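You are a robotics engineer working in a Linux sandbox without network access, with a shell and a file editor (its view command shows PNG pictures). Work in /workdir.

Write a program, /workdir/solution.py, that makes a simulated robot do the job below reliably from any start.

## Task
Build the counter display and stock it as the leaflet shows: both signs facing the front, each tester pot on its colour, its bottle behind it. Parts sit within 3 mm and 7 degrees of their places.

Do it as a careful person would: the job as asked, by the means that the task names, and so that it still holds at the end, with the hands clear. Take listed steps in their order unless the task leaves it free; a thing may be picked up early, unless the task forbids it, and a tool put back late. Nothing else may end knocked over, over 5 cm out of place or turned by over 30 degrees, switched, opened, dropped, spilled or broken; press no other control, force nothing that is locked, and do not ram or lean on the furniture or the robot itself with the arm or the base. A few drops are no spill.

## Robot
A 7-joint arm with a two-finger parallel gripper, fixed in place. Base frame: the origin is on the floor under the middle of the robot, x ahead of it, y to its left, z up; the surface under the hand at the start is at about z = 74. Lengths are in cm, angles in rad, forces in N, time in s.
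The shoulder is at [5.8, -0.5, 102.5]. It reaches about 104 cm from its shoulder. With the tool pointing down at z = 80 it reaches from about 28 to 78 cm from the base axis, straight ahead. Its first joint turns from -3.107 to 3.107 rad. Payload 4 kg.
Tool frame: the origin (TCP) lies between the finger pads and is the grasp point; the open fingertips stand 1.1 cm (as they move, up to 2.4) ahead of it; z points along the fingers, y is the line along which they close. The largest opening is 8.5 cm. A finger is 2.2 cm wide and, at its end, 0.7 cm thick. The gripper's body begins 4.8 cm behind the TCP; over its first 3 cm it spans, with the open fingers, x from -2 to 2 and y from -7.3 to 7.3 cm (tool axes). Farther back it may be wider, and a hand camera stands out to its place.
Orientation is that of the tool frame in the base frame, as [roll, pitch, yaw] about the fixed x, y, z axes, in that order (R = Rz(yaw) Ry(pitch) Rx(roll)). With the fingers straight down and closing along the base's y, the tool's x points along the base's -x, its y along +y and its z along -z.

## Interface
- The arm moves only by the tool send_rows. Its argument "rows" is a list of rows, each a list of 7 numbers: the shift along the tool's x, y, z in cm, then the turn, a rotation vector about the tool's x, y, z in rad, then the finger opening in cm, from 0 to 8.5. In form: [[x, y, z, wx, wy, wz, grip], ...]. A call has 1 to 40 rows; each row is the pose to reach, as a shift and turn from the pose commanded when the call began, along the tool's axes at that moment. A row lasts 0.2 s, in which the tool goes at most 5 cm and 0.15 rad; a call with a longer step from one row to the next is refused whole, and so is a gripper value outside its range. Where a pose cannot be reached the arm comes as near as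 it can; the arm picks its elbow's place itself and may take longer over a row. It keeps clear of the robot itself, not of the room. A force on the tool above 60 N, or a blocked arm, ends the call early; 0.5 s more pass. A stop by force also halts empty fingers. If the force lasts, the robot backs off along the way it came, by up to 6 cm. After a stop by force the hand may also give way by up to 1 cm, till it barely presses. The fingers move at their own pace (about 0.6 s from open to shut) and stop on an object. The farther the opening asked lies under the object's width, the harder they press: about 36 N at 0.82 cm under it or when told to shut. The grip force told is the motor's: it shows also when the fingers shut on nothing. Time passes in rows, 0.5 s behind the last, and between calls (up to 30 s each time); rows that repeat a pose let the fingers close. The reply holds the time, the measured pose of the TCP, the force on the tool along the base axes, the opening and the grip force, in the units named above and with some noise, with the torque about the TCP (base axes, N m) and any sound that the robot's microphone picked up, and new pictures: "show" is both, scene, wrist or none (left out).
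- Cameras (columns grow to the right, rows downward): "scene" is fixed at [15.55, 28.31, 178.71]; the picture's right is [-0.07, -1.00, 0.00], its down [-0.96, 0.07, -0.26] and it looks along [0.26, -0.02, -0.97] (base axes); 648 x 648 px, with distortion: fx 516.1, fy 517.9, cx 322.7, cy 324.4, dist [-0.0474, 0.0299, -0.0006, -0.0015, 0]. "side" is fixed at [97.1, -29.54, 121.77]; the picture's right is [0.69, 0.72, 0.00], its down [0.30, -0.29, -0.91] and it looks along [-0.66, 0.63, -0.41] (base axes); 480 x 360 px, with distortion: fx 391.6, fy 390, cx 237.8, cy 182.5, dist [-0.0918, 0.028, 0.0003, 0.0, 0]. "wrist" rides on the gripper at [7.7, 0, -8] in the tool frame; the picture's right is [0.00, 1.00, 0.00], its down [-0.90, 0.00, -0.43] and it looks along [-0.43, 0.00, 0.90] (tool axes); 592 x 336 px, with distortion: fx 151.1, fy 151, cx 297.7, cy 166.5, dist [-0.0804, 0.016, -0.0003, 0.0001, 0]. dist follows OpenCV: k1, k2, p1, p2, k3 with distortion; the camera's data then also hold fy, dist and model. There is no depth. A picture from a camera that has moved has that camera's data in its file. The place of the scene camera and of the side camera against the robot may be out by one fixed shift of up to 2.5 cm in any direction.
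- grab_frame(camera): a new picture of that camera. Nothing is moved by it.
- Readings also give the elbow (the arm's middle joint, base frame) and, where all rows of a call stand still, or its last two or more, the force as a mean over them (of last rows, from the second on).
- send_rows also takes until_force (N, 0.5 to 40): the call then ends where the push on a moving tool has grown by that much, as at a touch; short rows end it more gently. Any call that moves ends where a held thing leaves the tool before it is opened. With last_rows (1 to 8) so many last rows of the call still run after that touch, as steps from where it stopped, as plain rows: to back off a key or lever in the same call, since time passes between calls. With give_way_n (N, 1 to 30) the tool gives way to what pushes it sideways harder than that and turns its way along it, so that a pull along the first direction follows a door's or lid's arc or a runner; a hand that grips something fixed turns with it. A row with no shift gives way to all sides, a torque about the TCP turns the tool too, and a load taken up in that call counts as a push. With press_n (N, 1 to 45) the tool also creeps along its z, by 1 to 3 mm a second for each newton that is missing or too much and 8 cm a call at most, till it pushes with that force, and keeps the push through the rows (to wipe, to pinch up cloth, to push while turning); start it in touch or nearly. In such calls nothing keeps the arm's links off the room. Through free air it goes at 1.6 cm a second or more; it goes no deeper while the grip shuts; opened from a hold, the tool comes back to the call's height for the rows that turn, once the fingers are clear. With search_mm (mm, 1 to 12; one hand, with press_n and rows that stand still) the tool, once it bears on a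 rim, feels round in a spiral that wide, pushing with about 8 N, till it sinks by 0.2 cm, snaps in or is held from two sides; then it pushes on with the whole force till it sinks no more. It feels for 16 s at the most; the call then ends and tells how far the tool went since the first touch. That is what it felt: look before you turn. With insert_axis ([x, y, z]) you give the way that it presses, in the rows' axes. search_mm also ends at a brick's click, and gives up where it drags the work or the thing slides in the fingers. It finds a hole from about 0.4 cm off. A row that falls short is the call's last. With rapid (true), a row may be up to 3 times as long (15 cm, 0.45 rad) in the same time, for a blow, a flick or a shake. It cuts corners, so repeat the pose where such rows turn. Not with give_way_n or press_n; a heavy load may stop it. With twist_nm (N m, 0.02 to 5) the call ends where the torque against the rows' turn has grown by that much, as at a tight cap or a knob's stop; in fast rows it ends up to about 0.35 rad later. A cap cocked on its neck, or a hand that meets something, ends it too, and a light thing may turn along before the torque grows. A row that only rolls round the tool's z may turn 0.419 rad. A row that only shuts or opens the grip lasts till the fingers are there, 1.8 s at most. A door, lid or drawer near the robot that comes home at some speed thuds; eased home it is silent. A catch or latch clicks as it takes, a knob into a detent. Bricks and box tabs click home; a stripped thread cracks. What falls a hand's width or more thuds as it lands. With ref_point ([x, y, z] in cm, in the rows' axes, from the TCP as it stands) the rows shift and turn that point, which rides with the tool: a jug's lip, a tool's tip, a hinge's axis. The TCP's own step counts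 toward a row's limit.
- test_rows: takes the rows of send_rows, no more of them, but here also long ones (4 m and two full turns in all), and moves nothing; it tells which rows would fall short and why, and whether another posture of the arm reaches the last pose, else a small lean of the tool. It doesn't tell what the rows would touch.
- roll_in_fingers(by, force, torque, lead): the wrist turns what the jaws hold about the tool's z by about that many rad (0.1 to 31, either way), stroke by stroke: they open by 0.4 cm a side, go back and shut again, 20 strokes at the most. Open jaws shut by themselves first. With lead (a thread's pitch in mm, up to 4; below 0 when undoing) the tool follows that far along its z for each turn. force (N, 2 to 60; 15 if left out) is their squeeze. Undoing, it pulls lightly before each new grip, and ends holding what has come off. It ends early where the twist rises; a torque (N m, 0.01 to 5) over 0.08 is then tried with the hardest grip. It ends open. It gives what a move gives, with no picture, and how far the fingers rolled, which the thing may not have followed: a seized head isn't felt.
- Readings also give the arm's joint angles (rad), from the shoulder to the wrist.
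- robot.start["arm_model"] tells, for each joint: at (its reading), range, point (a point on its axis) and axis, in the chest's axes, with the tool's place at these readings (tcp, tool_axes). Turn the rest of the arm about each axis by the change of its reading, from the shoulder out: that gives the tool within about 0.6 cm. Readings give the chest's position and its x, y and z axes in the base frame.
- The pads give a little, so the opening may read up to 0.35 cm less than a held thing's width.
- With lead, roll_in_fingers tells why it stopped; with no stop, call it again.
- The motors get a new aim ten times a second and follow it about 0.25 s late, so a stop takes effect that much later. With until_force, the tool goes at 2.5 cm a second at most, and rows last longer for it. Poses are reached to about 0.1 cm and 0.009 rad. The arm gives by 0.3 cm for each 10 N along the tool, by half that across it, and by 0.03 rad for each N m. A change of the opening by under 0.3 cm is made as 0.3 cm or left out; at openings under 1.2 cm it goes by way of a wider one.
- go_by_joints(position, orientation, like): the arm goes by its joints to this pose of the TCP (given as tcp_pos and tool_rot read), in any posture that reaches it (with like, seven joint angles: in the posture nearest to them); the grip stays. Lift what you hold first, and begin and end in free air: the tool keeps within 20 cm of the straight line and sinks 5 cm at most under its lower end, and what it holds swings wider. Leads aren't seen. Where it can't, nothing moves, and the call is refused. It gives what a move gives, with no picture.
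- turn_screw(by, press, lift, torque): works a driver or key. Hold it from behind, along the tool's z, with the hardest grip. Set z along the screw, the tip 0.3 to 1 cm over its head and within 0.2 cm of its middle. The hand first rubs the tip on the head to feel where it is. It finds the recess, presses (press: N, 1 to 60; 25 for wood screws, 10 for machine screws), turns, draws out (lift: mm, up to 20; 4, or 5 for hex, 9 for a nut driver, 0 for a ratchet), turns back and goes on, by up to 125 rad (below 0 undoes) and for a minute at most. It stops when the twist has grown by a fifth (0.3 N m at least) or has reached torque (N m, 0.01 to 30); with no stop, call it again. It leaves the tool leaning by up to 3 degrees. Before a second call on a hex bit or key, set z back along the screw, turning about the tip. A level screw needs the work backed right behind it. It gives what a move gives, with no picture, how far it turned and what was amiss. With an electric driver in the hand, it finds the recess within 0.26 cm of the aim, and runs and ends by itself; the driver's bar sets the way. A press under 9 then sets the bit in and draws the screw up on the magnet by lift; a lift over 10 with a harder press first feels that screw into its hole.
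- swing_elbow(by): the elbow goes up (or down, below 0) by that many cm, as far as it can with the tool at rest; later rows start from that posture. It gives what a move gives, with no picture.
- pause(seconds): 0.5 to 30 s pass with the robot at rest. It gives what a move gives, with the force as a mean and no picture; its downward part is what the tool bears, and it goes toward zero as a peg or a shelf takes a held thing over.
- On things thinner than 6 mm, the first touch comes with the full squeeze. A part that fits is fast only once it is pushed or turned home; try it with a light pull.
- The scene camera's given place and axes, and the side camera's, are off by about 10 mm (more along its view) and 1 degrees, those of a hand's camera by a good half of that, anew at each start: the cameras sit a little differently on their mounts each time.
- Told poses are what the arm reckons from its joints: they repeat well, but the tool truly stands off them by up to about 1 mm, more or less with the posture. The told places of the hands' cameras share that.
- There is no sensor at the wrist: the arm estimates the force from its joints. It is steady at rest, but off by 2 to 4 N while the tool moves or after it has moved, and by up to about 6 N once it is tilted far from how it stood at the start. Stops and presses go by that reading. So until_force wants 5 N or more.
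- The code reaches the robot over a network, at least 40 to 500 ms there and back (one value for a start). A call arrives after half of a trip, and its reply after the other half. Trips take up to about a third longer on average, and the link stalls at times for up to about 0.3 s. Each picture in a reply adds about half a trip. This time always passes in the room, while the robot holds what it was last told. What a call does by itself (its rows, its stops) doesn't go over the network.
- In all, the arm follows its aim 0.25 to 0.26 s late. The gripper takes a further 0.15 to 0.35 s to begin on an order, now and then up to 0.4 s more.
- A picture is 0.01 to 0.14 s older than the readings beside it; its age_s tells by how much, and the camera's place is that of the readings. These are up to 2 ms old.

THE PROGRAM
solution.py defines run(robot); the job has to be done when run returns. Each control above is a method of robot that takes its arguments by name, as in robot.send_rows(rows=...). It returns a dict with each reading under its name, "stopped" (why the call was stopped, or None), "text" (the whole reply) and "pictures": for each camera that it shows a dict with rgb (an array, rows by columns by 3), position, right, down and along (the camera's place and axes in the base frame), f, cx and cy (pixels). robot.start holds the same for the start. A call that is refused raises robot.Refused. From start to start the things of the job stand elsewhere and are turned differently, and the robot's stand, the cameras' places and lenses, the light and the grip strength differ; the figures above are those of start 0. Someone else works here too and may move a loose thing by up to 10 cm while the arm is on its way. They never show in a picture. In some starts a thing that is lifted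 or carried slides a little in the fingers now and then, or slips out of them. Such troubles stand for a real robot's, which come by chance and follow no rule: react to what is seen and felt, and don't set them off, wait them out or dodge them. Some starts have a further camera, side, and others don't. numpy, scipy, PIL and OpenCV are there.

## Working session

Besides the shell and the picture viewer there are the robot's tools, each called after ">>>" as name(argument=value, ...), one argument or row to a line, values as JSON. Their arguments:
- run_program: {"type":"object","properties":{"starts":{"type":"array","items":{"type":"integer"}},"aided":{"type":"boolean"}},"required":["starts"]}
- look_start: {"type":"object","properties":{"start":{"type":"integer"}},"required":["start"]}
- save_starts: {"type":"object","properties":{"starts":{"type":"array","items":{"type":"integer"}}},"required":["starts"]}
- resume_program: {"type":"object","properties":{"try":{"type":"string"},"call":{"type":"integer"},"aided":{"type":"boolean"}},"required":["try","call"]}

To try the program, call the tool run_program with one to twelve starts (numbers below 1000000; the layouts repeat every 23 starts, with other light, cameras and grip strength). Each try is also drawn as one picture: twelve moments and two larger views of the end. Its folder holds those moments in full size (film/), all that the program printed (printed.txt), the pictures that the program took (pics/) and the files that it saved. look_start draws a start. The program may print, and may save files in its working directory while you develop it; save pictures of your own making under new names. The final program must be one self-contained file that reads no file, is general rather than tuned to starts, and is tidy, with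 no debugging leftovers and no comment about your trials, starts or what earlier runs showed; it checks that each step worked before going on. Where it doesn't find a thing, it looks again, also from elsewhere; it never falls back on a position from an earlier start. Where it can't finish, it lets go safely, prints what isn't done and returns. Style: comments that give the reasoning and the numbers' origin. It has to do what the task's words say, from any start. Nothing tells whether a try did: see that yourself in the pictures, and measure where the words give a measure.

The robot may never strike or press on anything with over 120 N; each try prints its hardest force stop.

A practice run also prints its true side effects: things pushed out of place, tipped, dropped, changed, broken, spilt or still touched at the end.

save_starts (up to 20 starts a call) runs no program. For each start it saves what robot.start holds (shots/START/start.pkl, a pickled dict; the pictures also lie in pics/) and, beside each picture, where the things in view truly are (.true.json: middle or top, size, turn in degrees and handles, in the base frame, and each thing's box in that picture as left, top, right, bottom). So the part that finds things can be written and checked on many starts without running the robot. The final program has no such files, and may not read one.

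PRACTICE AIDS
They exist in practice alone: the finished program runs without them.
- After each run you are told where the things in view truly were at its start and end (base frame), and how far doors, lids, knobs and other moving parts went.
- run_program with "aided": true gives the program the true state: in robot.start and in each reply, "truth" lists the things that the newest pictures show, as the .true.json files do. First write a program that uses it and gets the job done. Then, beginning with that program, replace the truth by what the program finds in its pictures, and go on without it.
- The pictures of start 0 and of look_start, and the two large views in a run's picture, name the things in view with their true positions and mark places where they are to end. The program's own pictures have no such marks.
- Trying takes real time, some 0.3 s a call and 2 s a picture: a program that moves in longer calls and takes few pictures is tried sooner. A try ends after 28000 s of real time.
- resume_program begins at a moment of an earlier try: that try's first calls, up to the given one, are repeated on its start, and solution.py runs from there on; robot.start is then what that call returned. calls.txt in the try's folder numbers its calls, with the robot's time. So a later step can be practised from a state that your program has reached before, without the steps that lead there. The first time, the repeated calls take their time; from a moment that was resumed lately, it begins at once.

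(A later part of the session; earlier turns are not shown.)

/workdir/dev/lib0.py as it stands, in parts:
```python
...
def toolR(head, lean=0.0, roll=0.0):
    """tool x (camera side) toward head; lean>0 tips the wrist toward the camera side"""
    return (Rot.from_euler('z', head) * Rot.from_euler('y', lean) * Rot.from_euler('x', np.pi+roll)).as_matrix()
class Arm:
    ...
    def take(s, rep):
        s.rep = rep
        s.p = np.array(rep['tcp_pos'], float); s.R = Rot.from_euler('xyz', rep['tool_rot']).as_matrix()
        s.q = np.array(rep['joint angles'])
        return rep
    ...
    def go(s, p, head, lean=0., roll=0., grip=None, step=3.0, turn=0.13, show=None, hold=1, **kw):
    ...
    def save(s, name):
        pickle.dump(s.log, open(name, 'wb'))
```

```bash
cd /workdir; cat dev/lib0.py > solution.py; cat >> solution.py <<'EOF'
def run(robot):
    np.set_printoptions(precision=3,suppress=True,linewidth=200)
    a = Arm(robot)
    cp, cR = a.p.copy(), a.R.copy()
    def rows(p,R,n,hold=0,grip=8.5,**kw):
        nonlocal cp,cR
        d=cR.T@(p-cp); w=Rot.from_matrix(cR.T@R).as_rotvec()
        r=[[*(d*min(1,i/n)),*(w*min(1,i/n)),grip] for i in range(1,n+1+hold)]
        rep=a.take(robot.send_rows(rows=[[float(v) for v in x] for x in r],**kw)); cp,cR=p.copy(),R.copy()
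        show('move %.2f n%d h%d'%(np.linalg.norm(d),n,hold))
    def show(t): print(t,'err mm',10*(a.p-cp),'mrad',1000*Rot.from_matrix(a.R@cR.T).as_rotvec(),a.rep['ft_force'],a.rep['clock'],a.q)
    def pause(t=0.5): a.take(robot.pause(seconds=t)); show('   pause')
    R=toolR(2.4)
    p=np.array([47,35,90.])
    rows(p,R,8); pause(); pause(); pause(2)
    rows(p,R,1); rows(p,R,1); rows(p,R,3)
    for d in ([.05,0,0],[.05,0,0],[.05,0,0],[-.05,0,0],[-.05,0,0],[0,.05,0],[0,.05,0],[0,-.1,0],[0,0,-.05],[0,0,-.05],[0,0,.1],[.01,0,0],[.01,0,0],[.2,0,0],[-.2,0,0],[.5,0,0],[0,0,-1],[0,0,-1]):
        p=p+d; rows(p,R,1)
    pause()
    for k in range(3):
        rows(p+[0,0,5],R,3); rows(p,R,3); pause()
    for k in range(3):
        rows(p+[5,0,0],R,3,2); rows(p,R,10,2); pause()
    for k in range(3):
        rows(p+[0,0,2],R,3); rows(p,R,10,until_force=8); pause()
    for k in range(4):
        R=toolR(2.4+0.003*(k+1)); rows(p,R,1)
EOF
```

```text
(no output)
```

>>> run_program(
  starts=[0],
)

```text
start 0: the program ran to its end; ended at 68 s after 57 calls; force stops 0; side effects: none; picture: runs/004_start0/film.png
truly, at the start (base frame, cm): display base middle [46.8, 34.7, 74.9], turned -133.0 degrees; display side middle [19.8, 57.3, 77.8], turned -45.0 degrees; display side middle [14.5, 52.0, 77.8], turned -45.0 degrees; display step middle [28.6, 54.1, 75.1], turned 45.0 degrees; header board middle [18.9, 63.8, 80.9], turned 45.0 degrees; front sign middle [27.9, 65.4, 76.0], turned 45.0 degrees; tester pot middle [58.5, 16.3, 76.0], turned -48.0 degrees; tester bottle middle [73.1, 18.6, 78.0], turned -48.0 degrees; tester pot middle [72.4, 28.7, 76.0], turned -48.0 degrees; tester bottle middle [59.2, 6.2, 78.0], turned -48.0 degrees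; tester pot middle [53.8, 10.9, 76.0], turned 131.0 degrees; tester bottle middle [77.8, 24.9, 78.0], turned 129.0 degrees; tester pot middle [63.1, 20.5, 76.0], turned -48.0 degrees; tester bottle middle [63.8, 10.4, 78.0], turned -48.0 degrees; tester pot middle [67.7, 24.6, 76.0], turned -48.0 degrees; tester bottle middle [68.4, 14.5, 78.0], turned -48.0 degrees
truly, at the end (base frame, cm): display base middle [46.8, 34.7, 74.9], turned -133.0 degrees; display side middle [19.8, 57.3, 77.8], turned -45.0 degrees; display side middle [14.5, 52.0, 77.8], turned -45.0 degrees; display step middle [28.6, 54.1, 75.1], turned 45.0 degrees; header board middle [18.9, 63.8, 80.9], turned 45.0 degrees; front sign middle [27.9, 65.4, 76.0], turned 45.0 degrees; tester pot middle [58.5, 16.3, 76.0], turned -48.0 degrees; tester bottle middle [73.1, 18.6, 78.0], turned -48.0 degrees; tester pot middle [72.4, 28.7, 76.0], turned -48.0 degrees; tester bottle middle [59.2, 6.2, 78.0], turned -48.0 degrees; tester pot middle [53.8, 10.9, 76.0], turned 131.0 degrees; tester bottle middle [77.8, 24.9, 78.0], turned 129.0 degrees; tester pot middle [63.1, 20.5, 76.0], turned -48.0 degrees; tester bottle middle [63.8, 10.4, 78.0], turned -48.0 degrees; tester pot middle [67.7, 24.6, 76.0], turned -48.0 degrees; tester bottle middle [68.4, 14.5, 78.0], turned -48.0 degrees
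move 5.00 n10 h2 err mm [0.4 0.3 0. ] mrad [-1.176  1.074  3.   ] [0.3, 0.6, -1.0] 44.3 [ 0.354  0.801 -0.648  1.374  0.497  1.133  1.339]
   pause err mm [ 0.5  0.2 -0.2] mrad [-1.176  1.074  3.   ] [0.2, 0.6, -0.9] 45.3 [ 0.354  0.801 -0.648  1.374  0.497  1.133  1.339]
move 5.00 n3 h2 err mm [ 0.2 -0.3 -0.3] mrad [-1.176  1.074  3.   ] [-0.2, -0.7, -1.3] 46.9 [ 0.344  0.88  -0.634  1.203  0.506  1.215  1.431]
move 5.00 n10 h2 err mm [0.  0.  0.8] mrad [-1.176  1.074  3.   ] [1.5, -0.9, -0.5] 49.8 [ 0.354  0.798 -0.644  1.374  0.494  1.133  1.342]
   pause err mm [0.1 0.  0.6] mrad [-1.176  1.074  3.   ] [1.5, -0.9, -0.5] 50.9 [ 0.354  0.799 -0.644  1.374  0.494  1.133  1.342]
move 2.00 n3 h0 err mm [ 0.2 -0.3  0.5] mrad [ 0.438 -0.4    3.   ] [-0.5, 0.0, -1.6] 52.0 [ 0.353  0.775 -0.654  1.349  0.478  1.176  1.354]
move 2.00 n10 h0 err mm [0.4 0.1 0.1] mrad [-1.176  1.074  3.   ] [0.4, -1.2, 0.7] 54.6 [ 0.356  0.799 -0.642  1.374  0.492  1.131  1.342]
   pause err mm [0.4 0.1 0.4] mrad [-1.176  1.074  3.   ] [0.4, -1.2, 0.7] 55.7 [ 0.356  0.799 -0.642  1.374  0.492  1.133  1.342]
move 2.00 n3 h0 err mm [-0.2  0.1  0.3] mrad [1.112 0.339 3.   ] [-0.1, 0.7, -2.1] 56.8 [ 0.353  0.775 -0.653  1.347  0.478  1.176  1.354]
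move 2.00 n10 h0 err mm [ 0.6 -0.3  0.4] mrad [-1.176  1.074  3.   ] [0.4, 0.7, 1.5] 59.4 [ 0.356  0.798 -0.641  1.374  0.492  1.131  1.344]
   pause err mm [ 0.5 -0.2  0.5] mrad [-1.176  1.074  3.   ] [0.5, 0.7, 1.4] 60.4 [ 0.356  0.798 -0.641  1.374  0.492  1.131  1.344]
move 2.00 n3 h0 err mm [-0.1 -0.2  0.2] mrad [ 0.438 -0.4    3.   ] [-0.4, -0.3, -1.6] 61.6 [ 0.353  0.775 -0.651  1.349  0.476  1.176  1.356]
move 2.00 n10 h0 err mm [ 0.3 -0.2 -0.2] mrad [-1.176  1.074  3.   ] [0.5, 0.0, -0.2] 64.1 [ 0.356  0.798 -0.639  1.375  0.49   1.131  1.344]
   pause err mm [ 0.3 -0.2  0.2] mrad [-1.176  1.074  3.   ] [0.6, -0.1, -0.2] 65.2 [ 0.356  0.798 -0.639  1.374  0.49   1.131  1.344]
move 0.00 n1 h0 err mm [ 0.3 -0.2  0.2] mrad [-1.178  1.072 -0.   ] [0.5, 0.0, -0.2] 65.9 [ 0.356  0.798 -0.639  1.374  0.49   1.131  1.344]
move 0.00 n1 h0 err mm [ 0.3 -0.2  0.2] mrad [-1.179  1.07  -3.   ] [0.5, -0.1, -0.2] 66.7 [ 0.356  0.798 -0.639  1.374  0.49   1.131  1.344]
move 0.00 n1 h0 err mm [ 0.3 -0.2  0.2] mrad [-1.181  1.069 -6.   ] [0.4, -0.1, -0.1] 67.5 [ 0.356  0.798 -0.639  1.374  0.49   1.131  1.344]
move 0.00 n1 h0 err mm [ 0.3 -0.2  0.2] mrad [-1.187  1.062  0.   ] [0.2, -0.4, -0.4] 68.2 [ 0.356  0.798 -0.642  1.374  0.492  1.131  1.353]
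```

```bash
cd /workdir; cat $(ls -d runs/* | tail -1)/printed.txt
```

```text
move 28.65 n8 h0 err mm [0.1 0.4 0.2] mrad [-4.     0.952 -0.004] [2.1, 0.6, -0.6] 2.1 [ 0.356  0.77  -0.658  1.361  0.48   1.175  1.339]
   pause err mm [-0.2  0.1  0.1] mrad [-1.176  1.074  3.   ] [1.7, 1.0, -0.5] 3.2 [ 0.353  0.768 -0.66   1.365  0.48   1.169  1.342]
   pause err mm [-0.2  0.1  0.1] mrad [-1.176  1.074  3.   ] [1.7, 1.0, -0.6] 4.2 [ 0.353  0.77  -0.66   1.365  0.48   1.169  1.342]
   pause err mm [-0.2  0.1  0.1] mrad [-1.176  1.074  3.   ] [1.7, 1.0, -0.6] 6.8 [ 0.353  0.77  -0.66   1.365  0.48   1.169  1.342]
move 0.00 n1 h0 err mm [-0.2  0.1  0.1] mrad [-1.176  1.074  3.   ] [1.6, 1.0, -0.5] 7.6 [ 0.353  0.77  -0.66   1.365  0.48   1.169  1.342]
move 0.00 n1 h0 err mm [-0.2  0.1  0.1] mrad [-1.176  1.074  3.   ] [1.6, 0.9, -0.5] 8.3 [ 0.353  0.77  -0.66   1.365  0.48   1.169  1.342]
move 0.00 n3 h0 err mm [-0.2  0.1  0.1] mrad [-1.176  1.074  3.   ] [1.6, 0.8, -0.5] 9.5 [ 0.353  0.77  -0.66   1.365  0.48   1.169  1.342]
move 0.05 n1 h0 err mm [-0.7  0.1  0.1] mrad [-1.176  1.074  3.   ] [1.5, 0.8, -0.6] 10.2 [ 0.353  0.77  -0.66   1.365  0.48   1.169  1.342]
move 0.05 n1 h0 err mm [0.  0.1 0.2] mrad [-1.176  1.074  3.   ] [0.6, 1.2, -0.7] 11.0 [ 0.351  0.77  -0.66   1.363  0.48   1.171  1.344]
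move 0.05 n1 h0 err mm [-0.6  0.1  0.1] mrad [-1.176  1.074  3.   ] [0.8, 1.3, -0.7] 11.7 [ 0.351  0.77  -0.66   1.363  0.48   1.171  1.344]
move 0.05 n1 h0 err mm [-0.1  0.1  0.2] mrad [-1.176  1.074  3.   ] [0.7, 1.3, -0.7] 12.5 [ 0.353  0.77  -0.66   1.363  0.48   1.171  1.344]
move 0.05 n1 h0 err mm [0.4 0.1 0.2] mrad [-1.176  1.074  3.   ] [0.8, 1.2, -0.6] 13.2 [ 0.351  0.77  -0.66   1.363  0.48   1.171  1.344]
move 0.05 n1 h0 err mm [ 0.4 -0.4  0.2] mrad [-1.176  1.074  3.   ] [0.8, 1.3, -0.7] 14.0 [ 0.351  0.77  -0.66   1.363  0.48   1.171  1.344]
move 0.05 n1 h0 err mm [ 0.5 -0.1  0.3] mrad [-1.176  1.074  3.   ] [0.5, 0.5, -1.4] 14.8 [ 0.354  0.771 -0.66   1.36   0.48   1.173  1.342]
move 0.10 n1 h0 err mm [0.2 0.  0. ] mrad [-1.176  1.074  3.   ] [0.6, 0.4, -1.9] 15.5 [ 0.351  0.77  -0.66   1.363  0.48   1.171  1.344]
move 0.05 n1 h0 err mm [0.2 0.1 0.7] mrad [-1.176  1.074  3.   ] [0.6, 0.4, -2.0] 16.3 [ 0.353  0.77  -0.66   1.363  0.48   1.171  1.344]
move 0.05 n1 h0 err mm [ 0.2 -0.1  0.1] mrad [-1.176  1.074  3.   ] [0.4, 0.7, -2.0] 17.0 [ 0.353  0.771 -0.658  1.365  0.482  1.169  1.342]
move 0.10 n1 h0 err mm [0.5 0.  0. ] mrad [-1.176  1.074  3.   ] [0.4, 0.4, -2.3] 17.8 [ 0.353  0.77  -0.66   1.363  0.48   1.171  1.344]
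move 0.01 n1 h0 err mm [0.4 0.  0. ] mrad [-1.176  1.074  3.   ] [0.3, 0.5, -2.5] 18.5 [ 0.353  0.77  -0.66   1.363  0.48   1.171  1.344]
move 0.01 n1 h0 err mm [ 0.3  0.  -0.1] mrad [-1.176  1.074  3.   ] [0.4, 0.4, -2.4] 19.3 [ 0.353  0.77  -0.66   1.363  0.48   1.171  1.344]
move 0.20 n1 h0 err mm [ 0.5 -0.1 -0.1] mrad [-0.502  1.812  3.001] [0.1, -0.1, -1.6] 20.0 [ 0.351  0.773 -0.658  1.356  0.482  1.175  1.347]
move 0.20 n1 h0 err mm [-0.1  0.   0.2] mrad [-1.176  1.074  3.   ] [0.5, 0.5, -2.1] 20.8 [ 0.353  0.77  -0.66   1.363  0.48   1.171  1.344]
move 0.50 n1 h0 err mm [ 0.4 -0.4 -0.3] mrad [-0.502  1.812  3.001] [-0.7, 0.2, -1.0] 21.6 [ 0.349  0.778 -0.658  1.347  0.482  1.178  1.354]
move 1.00 n1 h0 err mm [0.5 0.3 0.3] mrad [-0.502  1.812  3.001] [0.8, 0.2, 1.0] 22.3 [ 0.353  0.789 -0.653  1.36   0.489  1.157  1.347]
move 1.00 n1 h0 err mm [ 0.1  0.3 -0.2] mrad [-0.502  1.812  3.001] [1.0, -1.3, 0.6] 23.1 [ 0.354  0.801 -0.646  1.372  0.496  1.133  1.34 ]
   pause err mm [0.3 0.2 0.2] mrad [-1.176  1.074  3.   ] [1.0, -1.4, 0.5] 24.1 [ 0.354  0.799 -0.646  1.374  0.496  1.133  1.34 ]
move 5.00 n3 h0 err mm [ 0.1 -0.1  0. ] mrad [1.112 0.339 3.   ] [0.2, -0.5, -0.9] 25.3 [ 0.349  0.745 -0.67   1.302  0.459  1.248  1.372]
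move 5.00 n3 h0 err mm [ 0.4  0.2 -0.3] mrad [-1.176  1.074  3.   ] [-0.2, 0.4, -0.4] 26.4 [ 0.356  0.799 -0.642  1.374  0.494  1.133  1.342]
   pause err mm [0.5 0.1 0.2] mrad [-1.176  1.074  3.   ] [-0.3, 0.5, -0.4] 27.5 [ 0.356  0.799 -0.642  1.374  0.494  1.133  1.342]
move 5.00 n3 h0 err mm [0.6 0.3 1.3] mrad [ 0.438 -0.4    3.   ] [0.4, -0.7, -2.2] 28.6 [ 0.351  0.744 -0.667  1.3    0.456  1.25   1.375]
move 5.00 n3 h0 err mm [0.1 0.  0.6] mrad [-1.176  1.074  3.   ] [0.3, 0.6, 0.4] 29.8 [ 0.358  0.798 -0.639  1.374  0.49   1.133  1.344]
   pause err mm [0.1 0.1 0.5] mrad [-1.176  1.074  3.   ] [0.3, 0.6, 0.7] 30.8 [ 0.358  0.798 -0.639  1.374  0.49   1.131  1.344]
move 5.00 n3 h0 err mm [0.5 0.  0.2] mrad [ 0.438 -0.4    3.   ] [-1.1, -0.4, -2.2] 32.0 [ 0.353  0.744 -0.661  1.3    0.454  1.246  1.377]
move 5.00 n3 h0 err mm [-0.2  0.2  0.3] mrad [-1.176  1.074  3.   ] [0.7, 0.2, -0.1] 33.1 [ 0.36   0.798 -0.635  1.374  0.489  1.129  1.346]
   pause err mm [-0.2  0.1  0.7] mrad [-1.176  1.074  3.   ] [0.7, 0.3, -0.4] 34.2 [ 0.36   0.796 -0.635  1.375  0.487  1.129  1.346]
move 5.00 n3 h2 err mm [0.3 0.6 0.1] mrad [-0.502  1.812  3.001] [0.6, 0.2, -1.7] 35.8 [ 0.349  0.876 -0.621  1.199  0.497  1.215  1.436]
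move 5.00 n10 h2 err mm [ 0.4 -0.1  0.2] mrad [-1.176  1.074  3.   ] [0.3, -0.2, -1.0] 38.7 [ 0.351  0.801 -0.651  1.374  0.501  1.134  1.337]
   pause err mm [ 0.5 -0.1  0.1] mrad [-1.176  1.074  3.   ] [0.2, -0.1, -0.9] 39.8 [ 0.351  0.801 -0.651  1.374  0.501  1.134  1.337]
move 5.00 n3 h2 err mm [ 0.6 -0.4  0.3] mrad [-1.176  1.074  3.   ] [-0.3, -0.7, -0.9] 41.3 [ 0.342  0.88  -0.637  1.201  0.51   1.218  1.429]
move 5.00 n10 h2 err mm [0.4 0.3 0. ] mrad [-1.176  1.074  3.   ] [0.3, 0.6, -1.0] 44.3 [ 0.354  0.801 -0.648  1.374  0.497  1.133  1.339]
   pause err mm [ 0.5  0.2 -0.2] mrad [-1.176  1.074  3.   ] [0.2, 0.6, -0.9] 45.3 [ 0.354  0.801 -0.648  1.374  0.497  1.133  1.339]
move 5.00 n3 h2 err mm [ 0.2 -0.3 -0.3] mrad [-1.176  1.074  3.   ] [-0.2, -0.7, -1.3] 46.9 [ 0.344  0.88  -0.634  1.203  0.506  1.215  1.431]
move 5.00 n10 h2 err mm [0.  0.  0.8] mrad [-1.176  1.074  3.   ] [1.5, -0.9, -0.5] 49.8 [ 0.354  0.798 -0.644  1.374  0.494  1.133  1.342]
   pause err mm [0.1 0.  0.6] mrad [-1.176  1.074  3.   ] [1.5, -0.9, -0.5] 50.9 [ 0.354  0.799 -0.644  1.374  0.494  1.133  1.342]
move 2.00 n3 h0 err mm [ 0.2 -0.3  0.5] mrad [ 0.438 -0.4    3.   ] [-0.5, 0.0, -1.6] 52.0 [ 0.353  0.775 -0.654  1.349  0.478  1.176  1.354]
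move 2.00 n10 h0 err mm [0.4 0.1 0.1] mrad [-1.176  1.074  3.   ] [0.4, -1.2, 0.7] 54.6 [ 0.356  0.799 -0.642  1.374  0.492  1.131  1.342]
   pause err mm [0.4 0.1 0.4] mrad [-1.176  1.074  3.   ] [0.4, -1.2, 0.7] 55.7 [ 0.356  0.799 -0.642  1.374  0.492  1.133  1.342]
move 2.00 n3 h0 err mm [-0.2  0.1  0.3] mrad [1.112 0.339 3.   ] [-0.1, 0.7, -2.1] 56.8 [ 0.353  0.775 -0.653  1.347  0.478  1.176  1.354]
move 2.00 n10 h0 err mm [ 0.6 -0.3  0.4] mrad [-1.176  1.074  3.   ] [0.4, 0.7, 1.5] 59.4 [ 0.356  0.798 -0.641  1.374  0.492  1.131  1.344]
   pause err mm [ 0.5 -0.2  0.5] mrad [-1.176  1.074  3.   ] [0.5, 0.7, 1.4] 60.4 [ 0.356  0.798 -0.641  1.374  0.492  1.131  1.344]
move 2.00 n3 h0 err mm [-0.1 -0.2  0.2] mrad [ 0.438 -0.4    3.   ] [-0.4, -0.3, -1.6] 61.6 [ 0.353  0.775 -0.651  1.349  0.476  1.176  1.356]
move 2.00 n10 h0 err mm [ 0.3 -0.2 -0.2] mrad [-1.176  1.074  3.   ] [0.5, 0.0, -0.2] 64.1 [ 0.356  0.798 -0.639  1.375  0.49   1.131  1.344]
   pause err mm [ 0.3 -0.2  0.2] mrad [-1.176  1.074  3.   ] [0.6, -0.1, -0.2] 65.2 [ 0.356  0.798 -0.639  1.374  0.49   1.131  1.344]
move 0.00 n1 h0 err mm [ 0.3 -0.2  0.2] mrad [-1.178  1.072 -0.   ] [0.5, 0.0, -0.2] 65.9 [ 0.356  0.798 -0.639  1.374  0.49   1.131  1.344]
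move 0.00 n1 h0 err mm [ 0.3 -0.2  0.2] mrad [-1.179  1.07  -3.   ] [0.5, -0.1, -0.2] 66.7 [ 0.356  0.798 -0.639  1.374  0.49   1.131  1.344]
move 0.00 n1 h0 err mm [ 0.3 -0.2  0.2] mrad [-1.181  1.069 -6.   ] [0.4, -0.1, -0.1] 67.5 [ 0.356  0.798 -0.639  1.374  0.49   1.131  1.344]
move 0.00 n1 h0 err mm [ 0.3 -0.2  0.2] mrad [-1.187  1.062  0.   ] [0.2, -0.4, -0.4] 68.2 [ 0.356  0.798 -0.642  1.374  0.492  1.131  1.353]
```

```bash
cd /workdir
cat dev/lib0.py > solution.py; cat >> solution.py <<'EOF'
def run(robot):
    a = Arm(robot)
    T = robot.start['truth']
    get = lambda n: [t for t in T if t['name']==n]
    b = get('display base')[0]; c = np.array(b['centre']); yaw = np.radians(b['yaw'])
    ez=np.array([0,0,1.])
    def shot(tag,p,head,lean,roll=0,grip=None):
        rep=a.go(p,head,lean,roll,grip=grip,hold=3,show='wrist',step=4,turn=.14)
        a.log.append(dict(tag=tag,rep=rep,truth0=T))
    def view(tag, tgt, head, d, lean=-0.44, roll=0):
        R = toolR(head, lean, roll)
        cam = np.array(tgt) - d*(R @ np.array([-0.43,0,0.903]))
        shot(tag,cam - R @ np.array([7.7,0,-7.95]), head, lean, roll)
    a.log.append(dict(tag='start',rep=robot.start,truth0=T))
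    s=robot.start['pictures']['scene']; m=s['position']+s['along']*(74-s['position'][2])/s['along'][2]
    az=np.arctan2(m[1],m[0]-6); print('aim',m,np.degrees(az))
    def high(az):
        shot('high',[6+46*np.cos(az),46*np.sin(az),100],az,-.5,grip=0)
    high(az)
    az=np.arctan2(c[1],c[0]-6); top=c+.9*ez
    view('cal',top,az,22,-.44)
    view('cal',top,az-1.6,18,0)
    view('cal',top,az-2.6,18,.3)
    view('cal',top,az,16,-.3)
    view('cal',top,az+1.5,18,.3)
    view('cal',top,az+1.5,16,-.4)
    high(az-.5); high(az); high(az+.5)
    a.save('survey.pkl')
EOF
```

```text
(no output)
```

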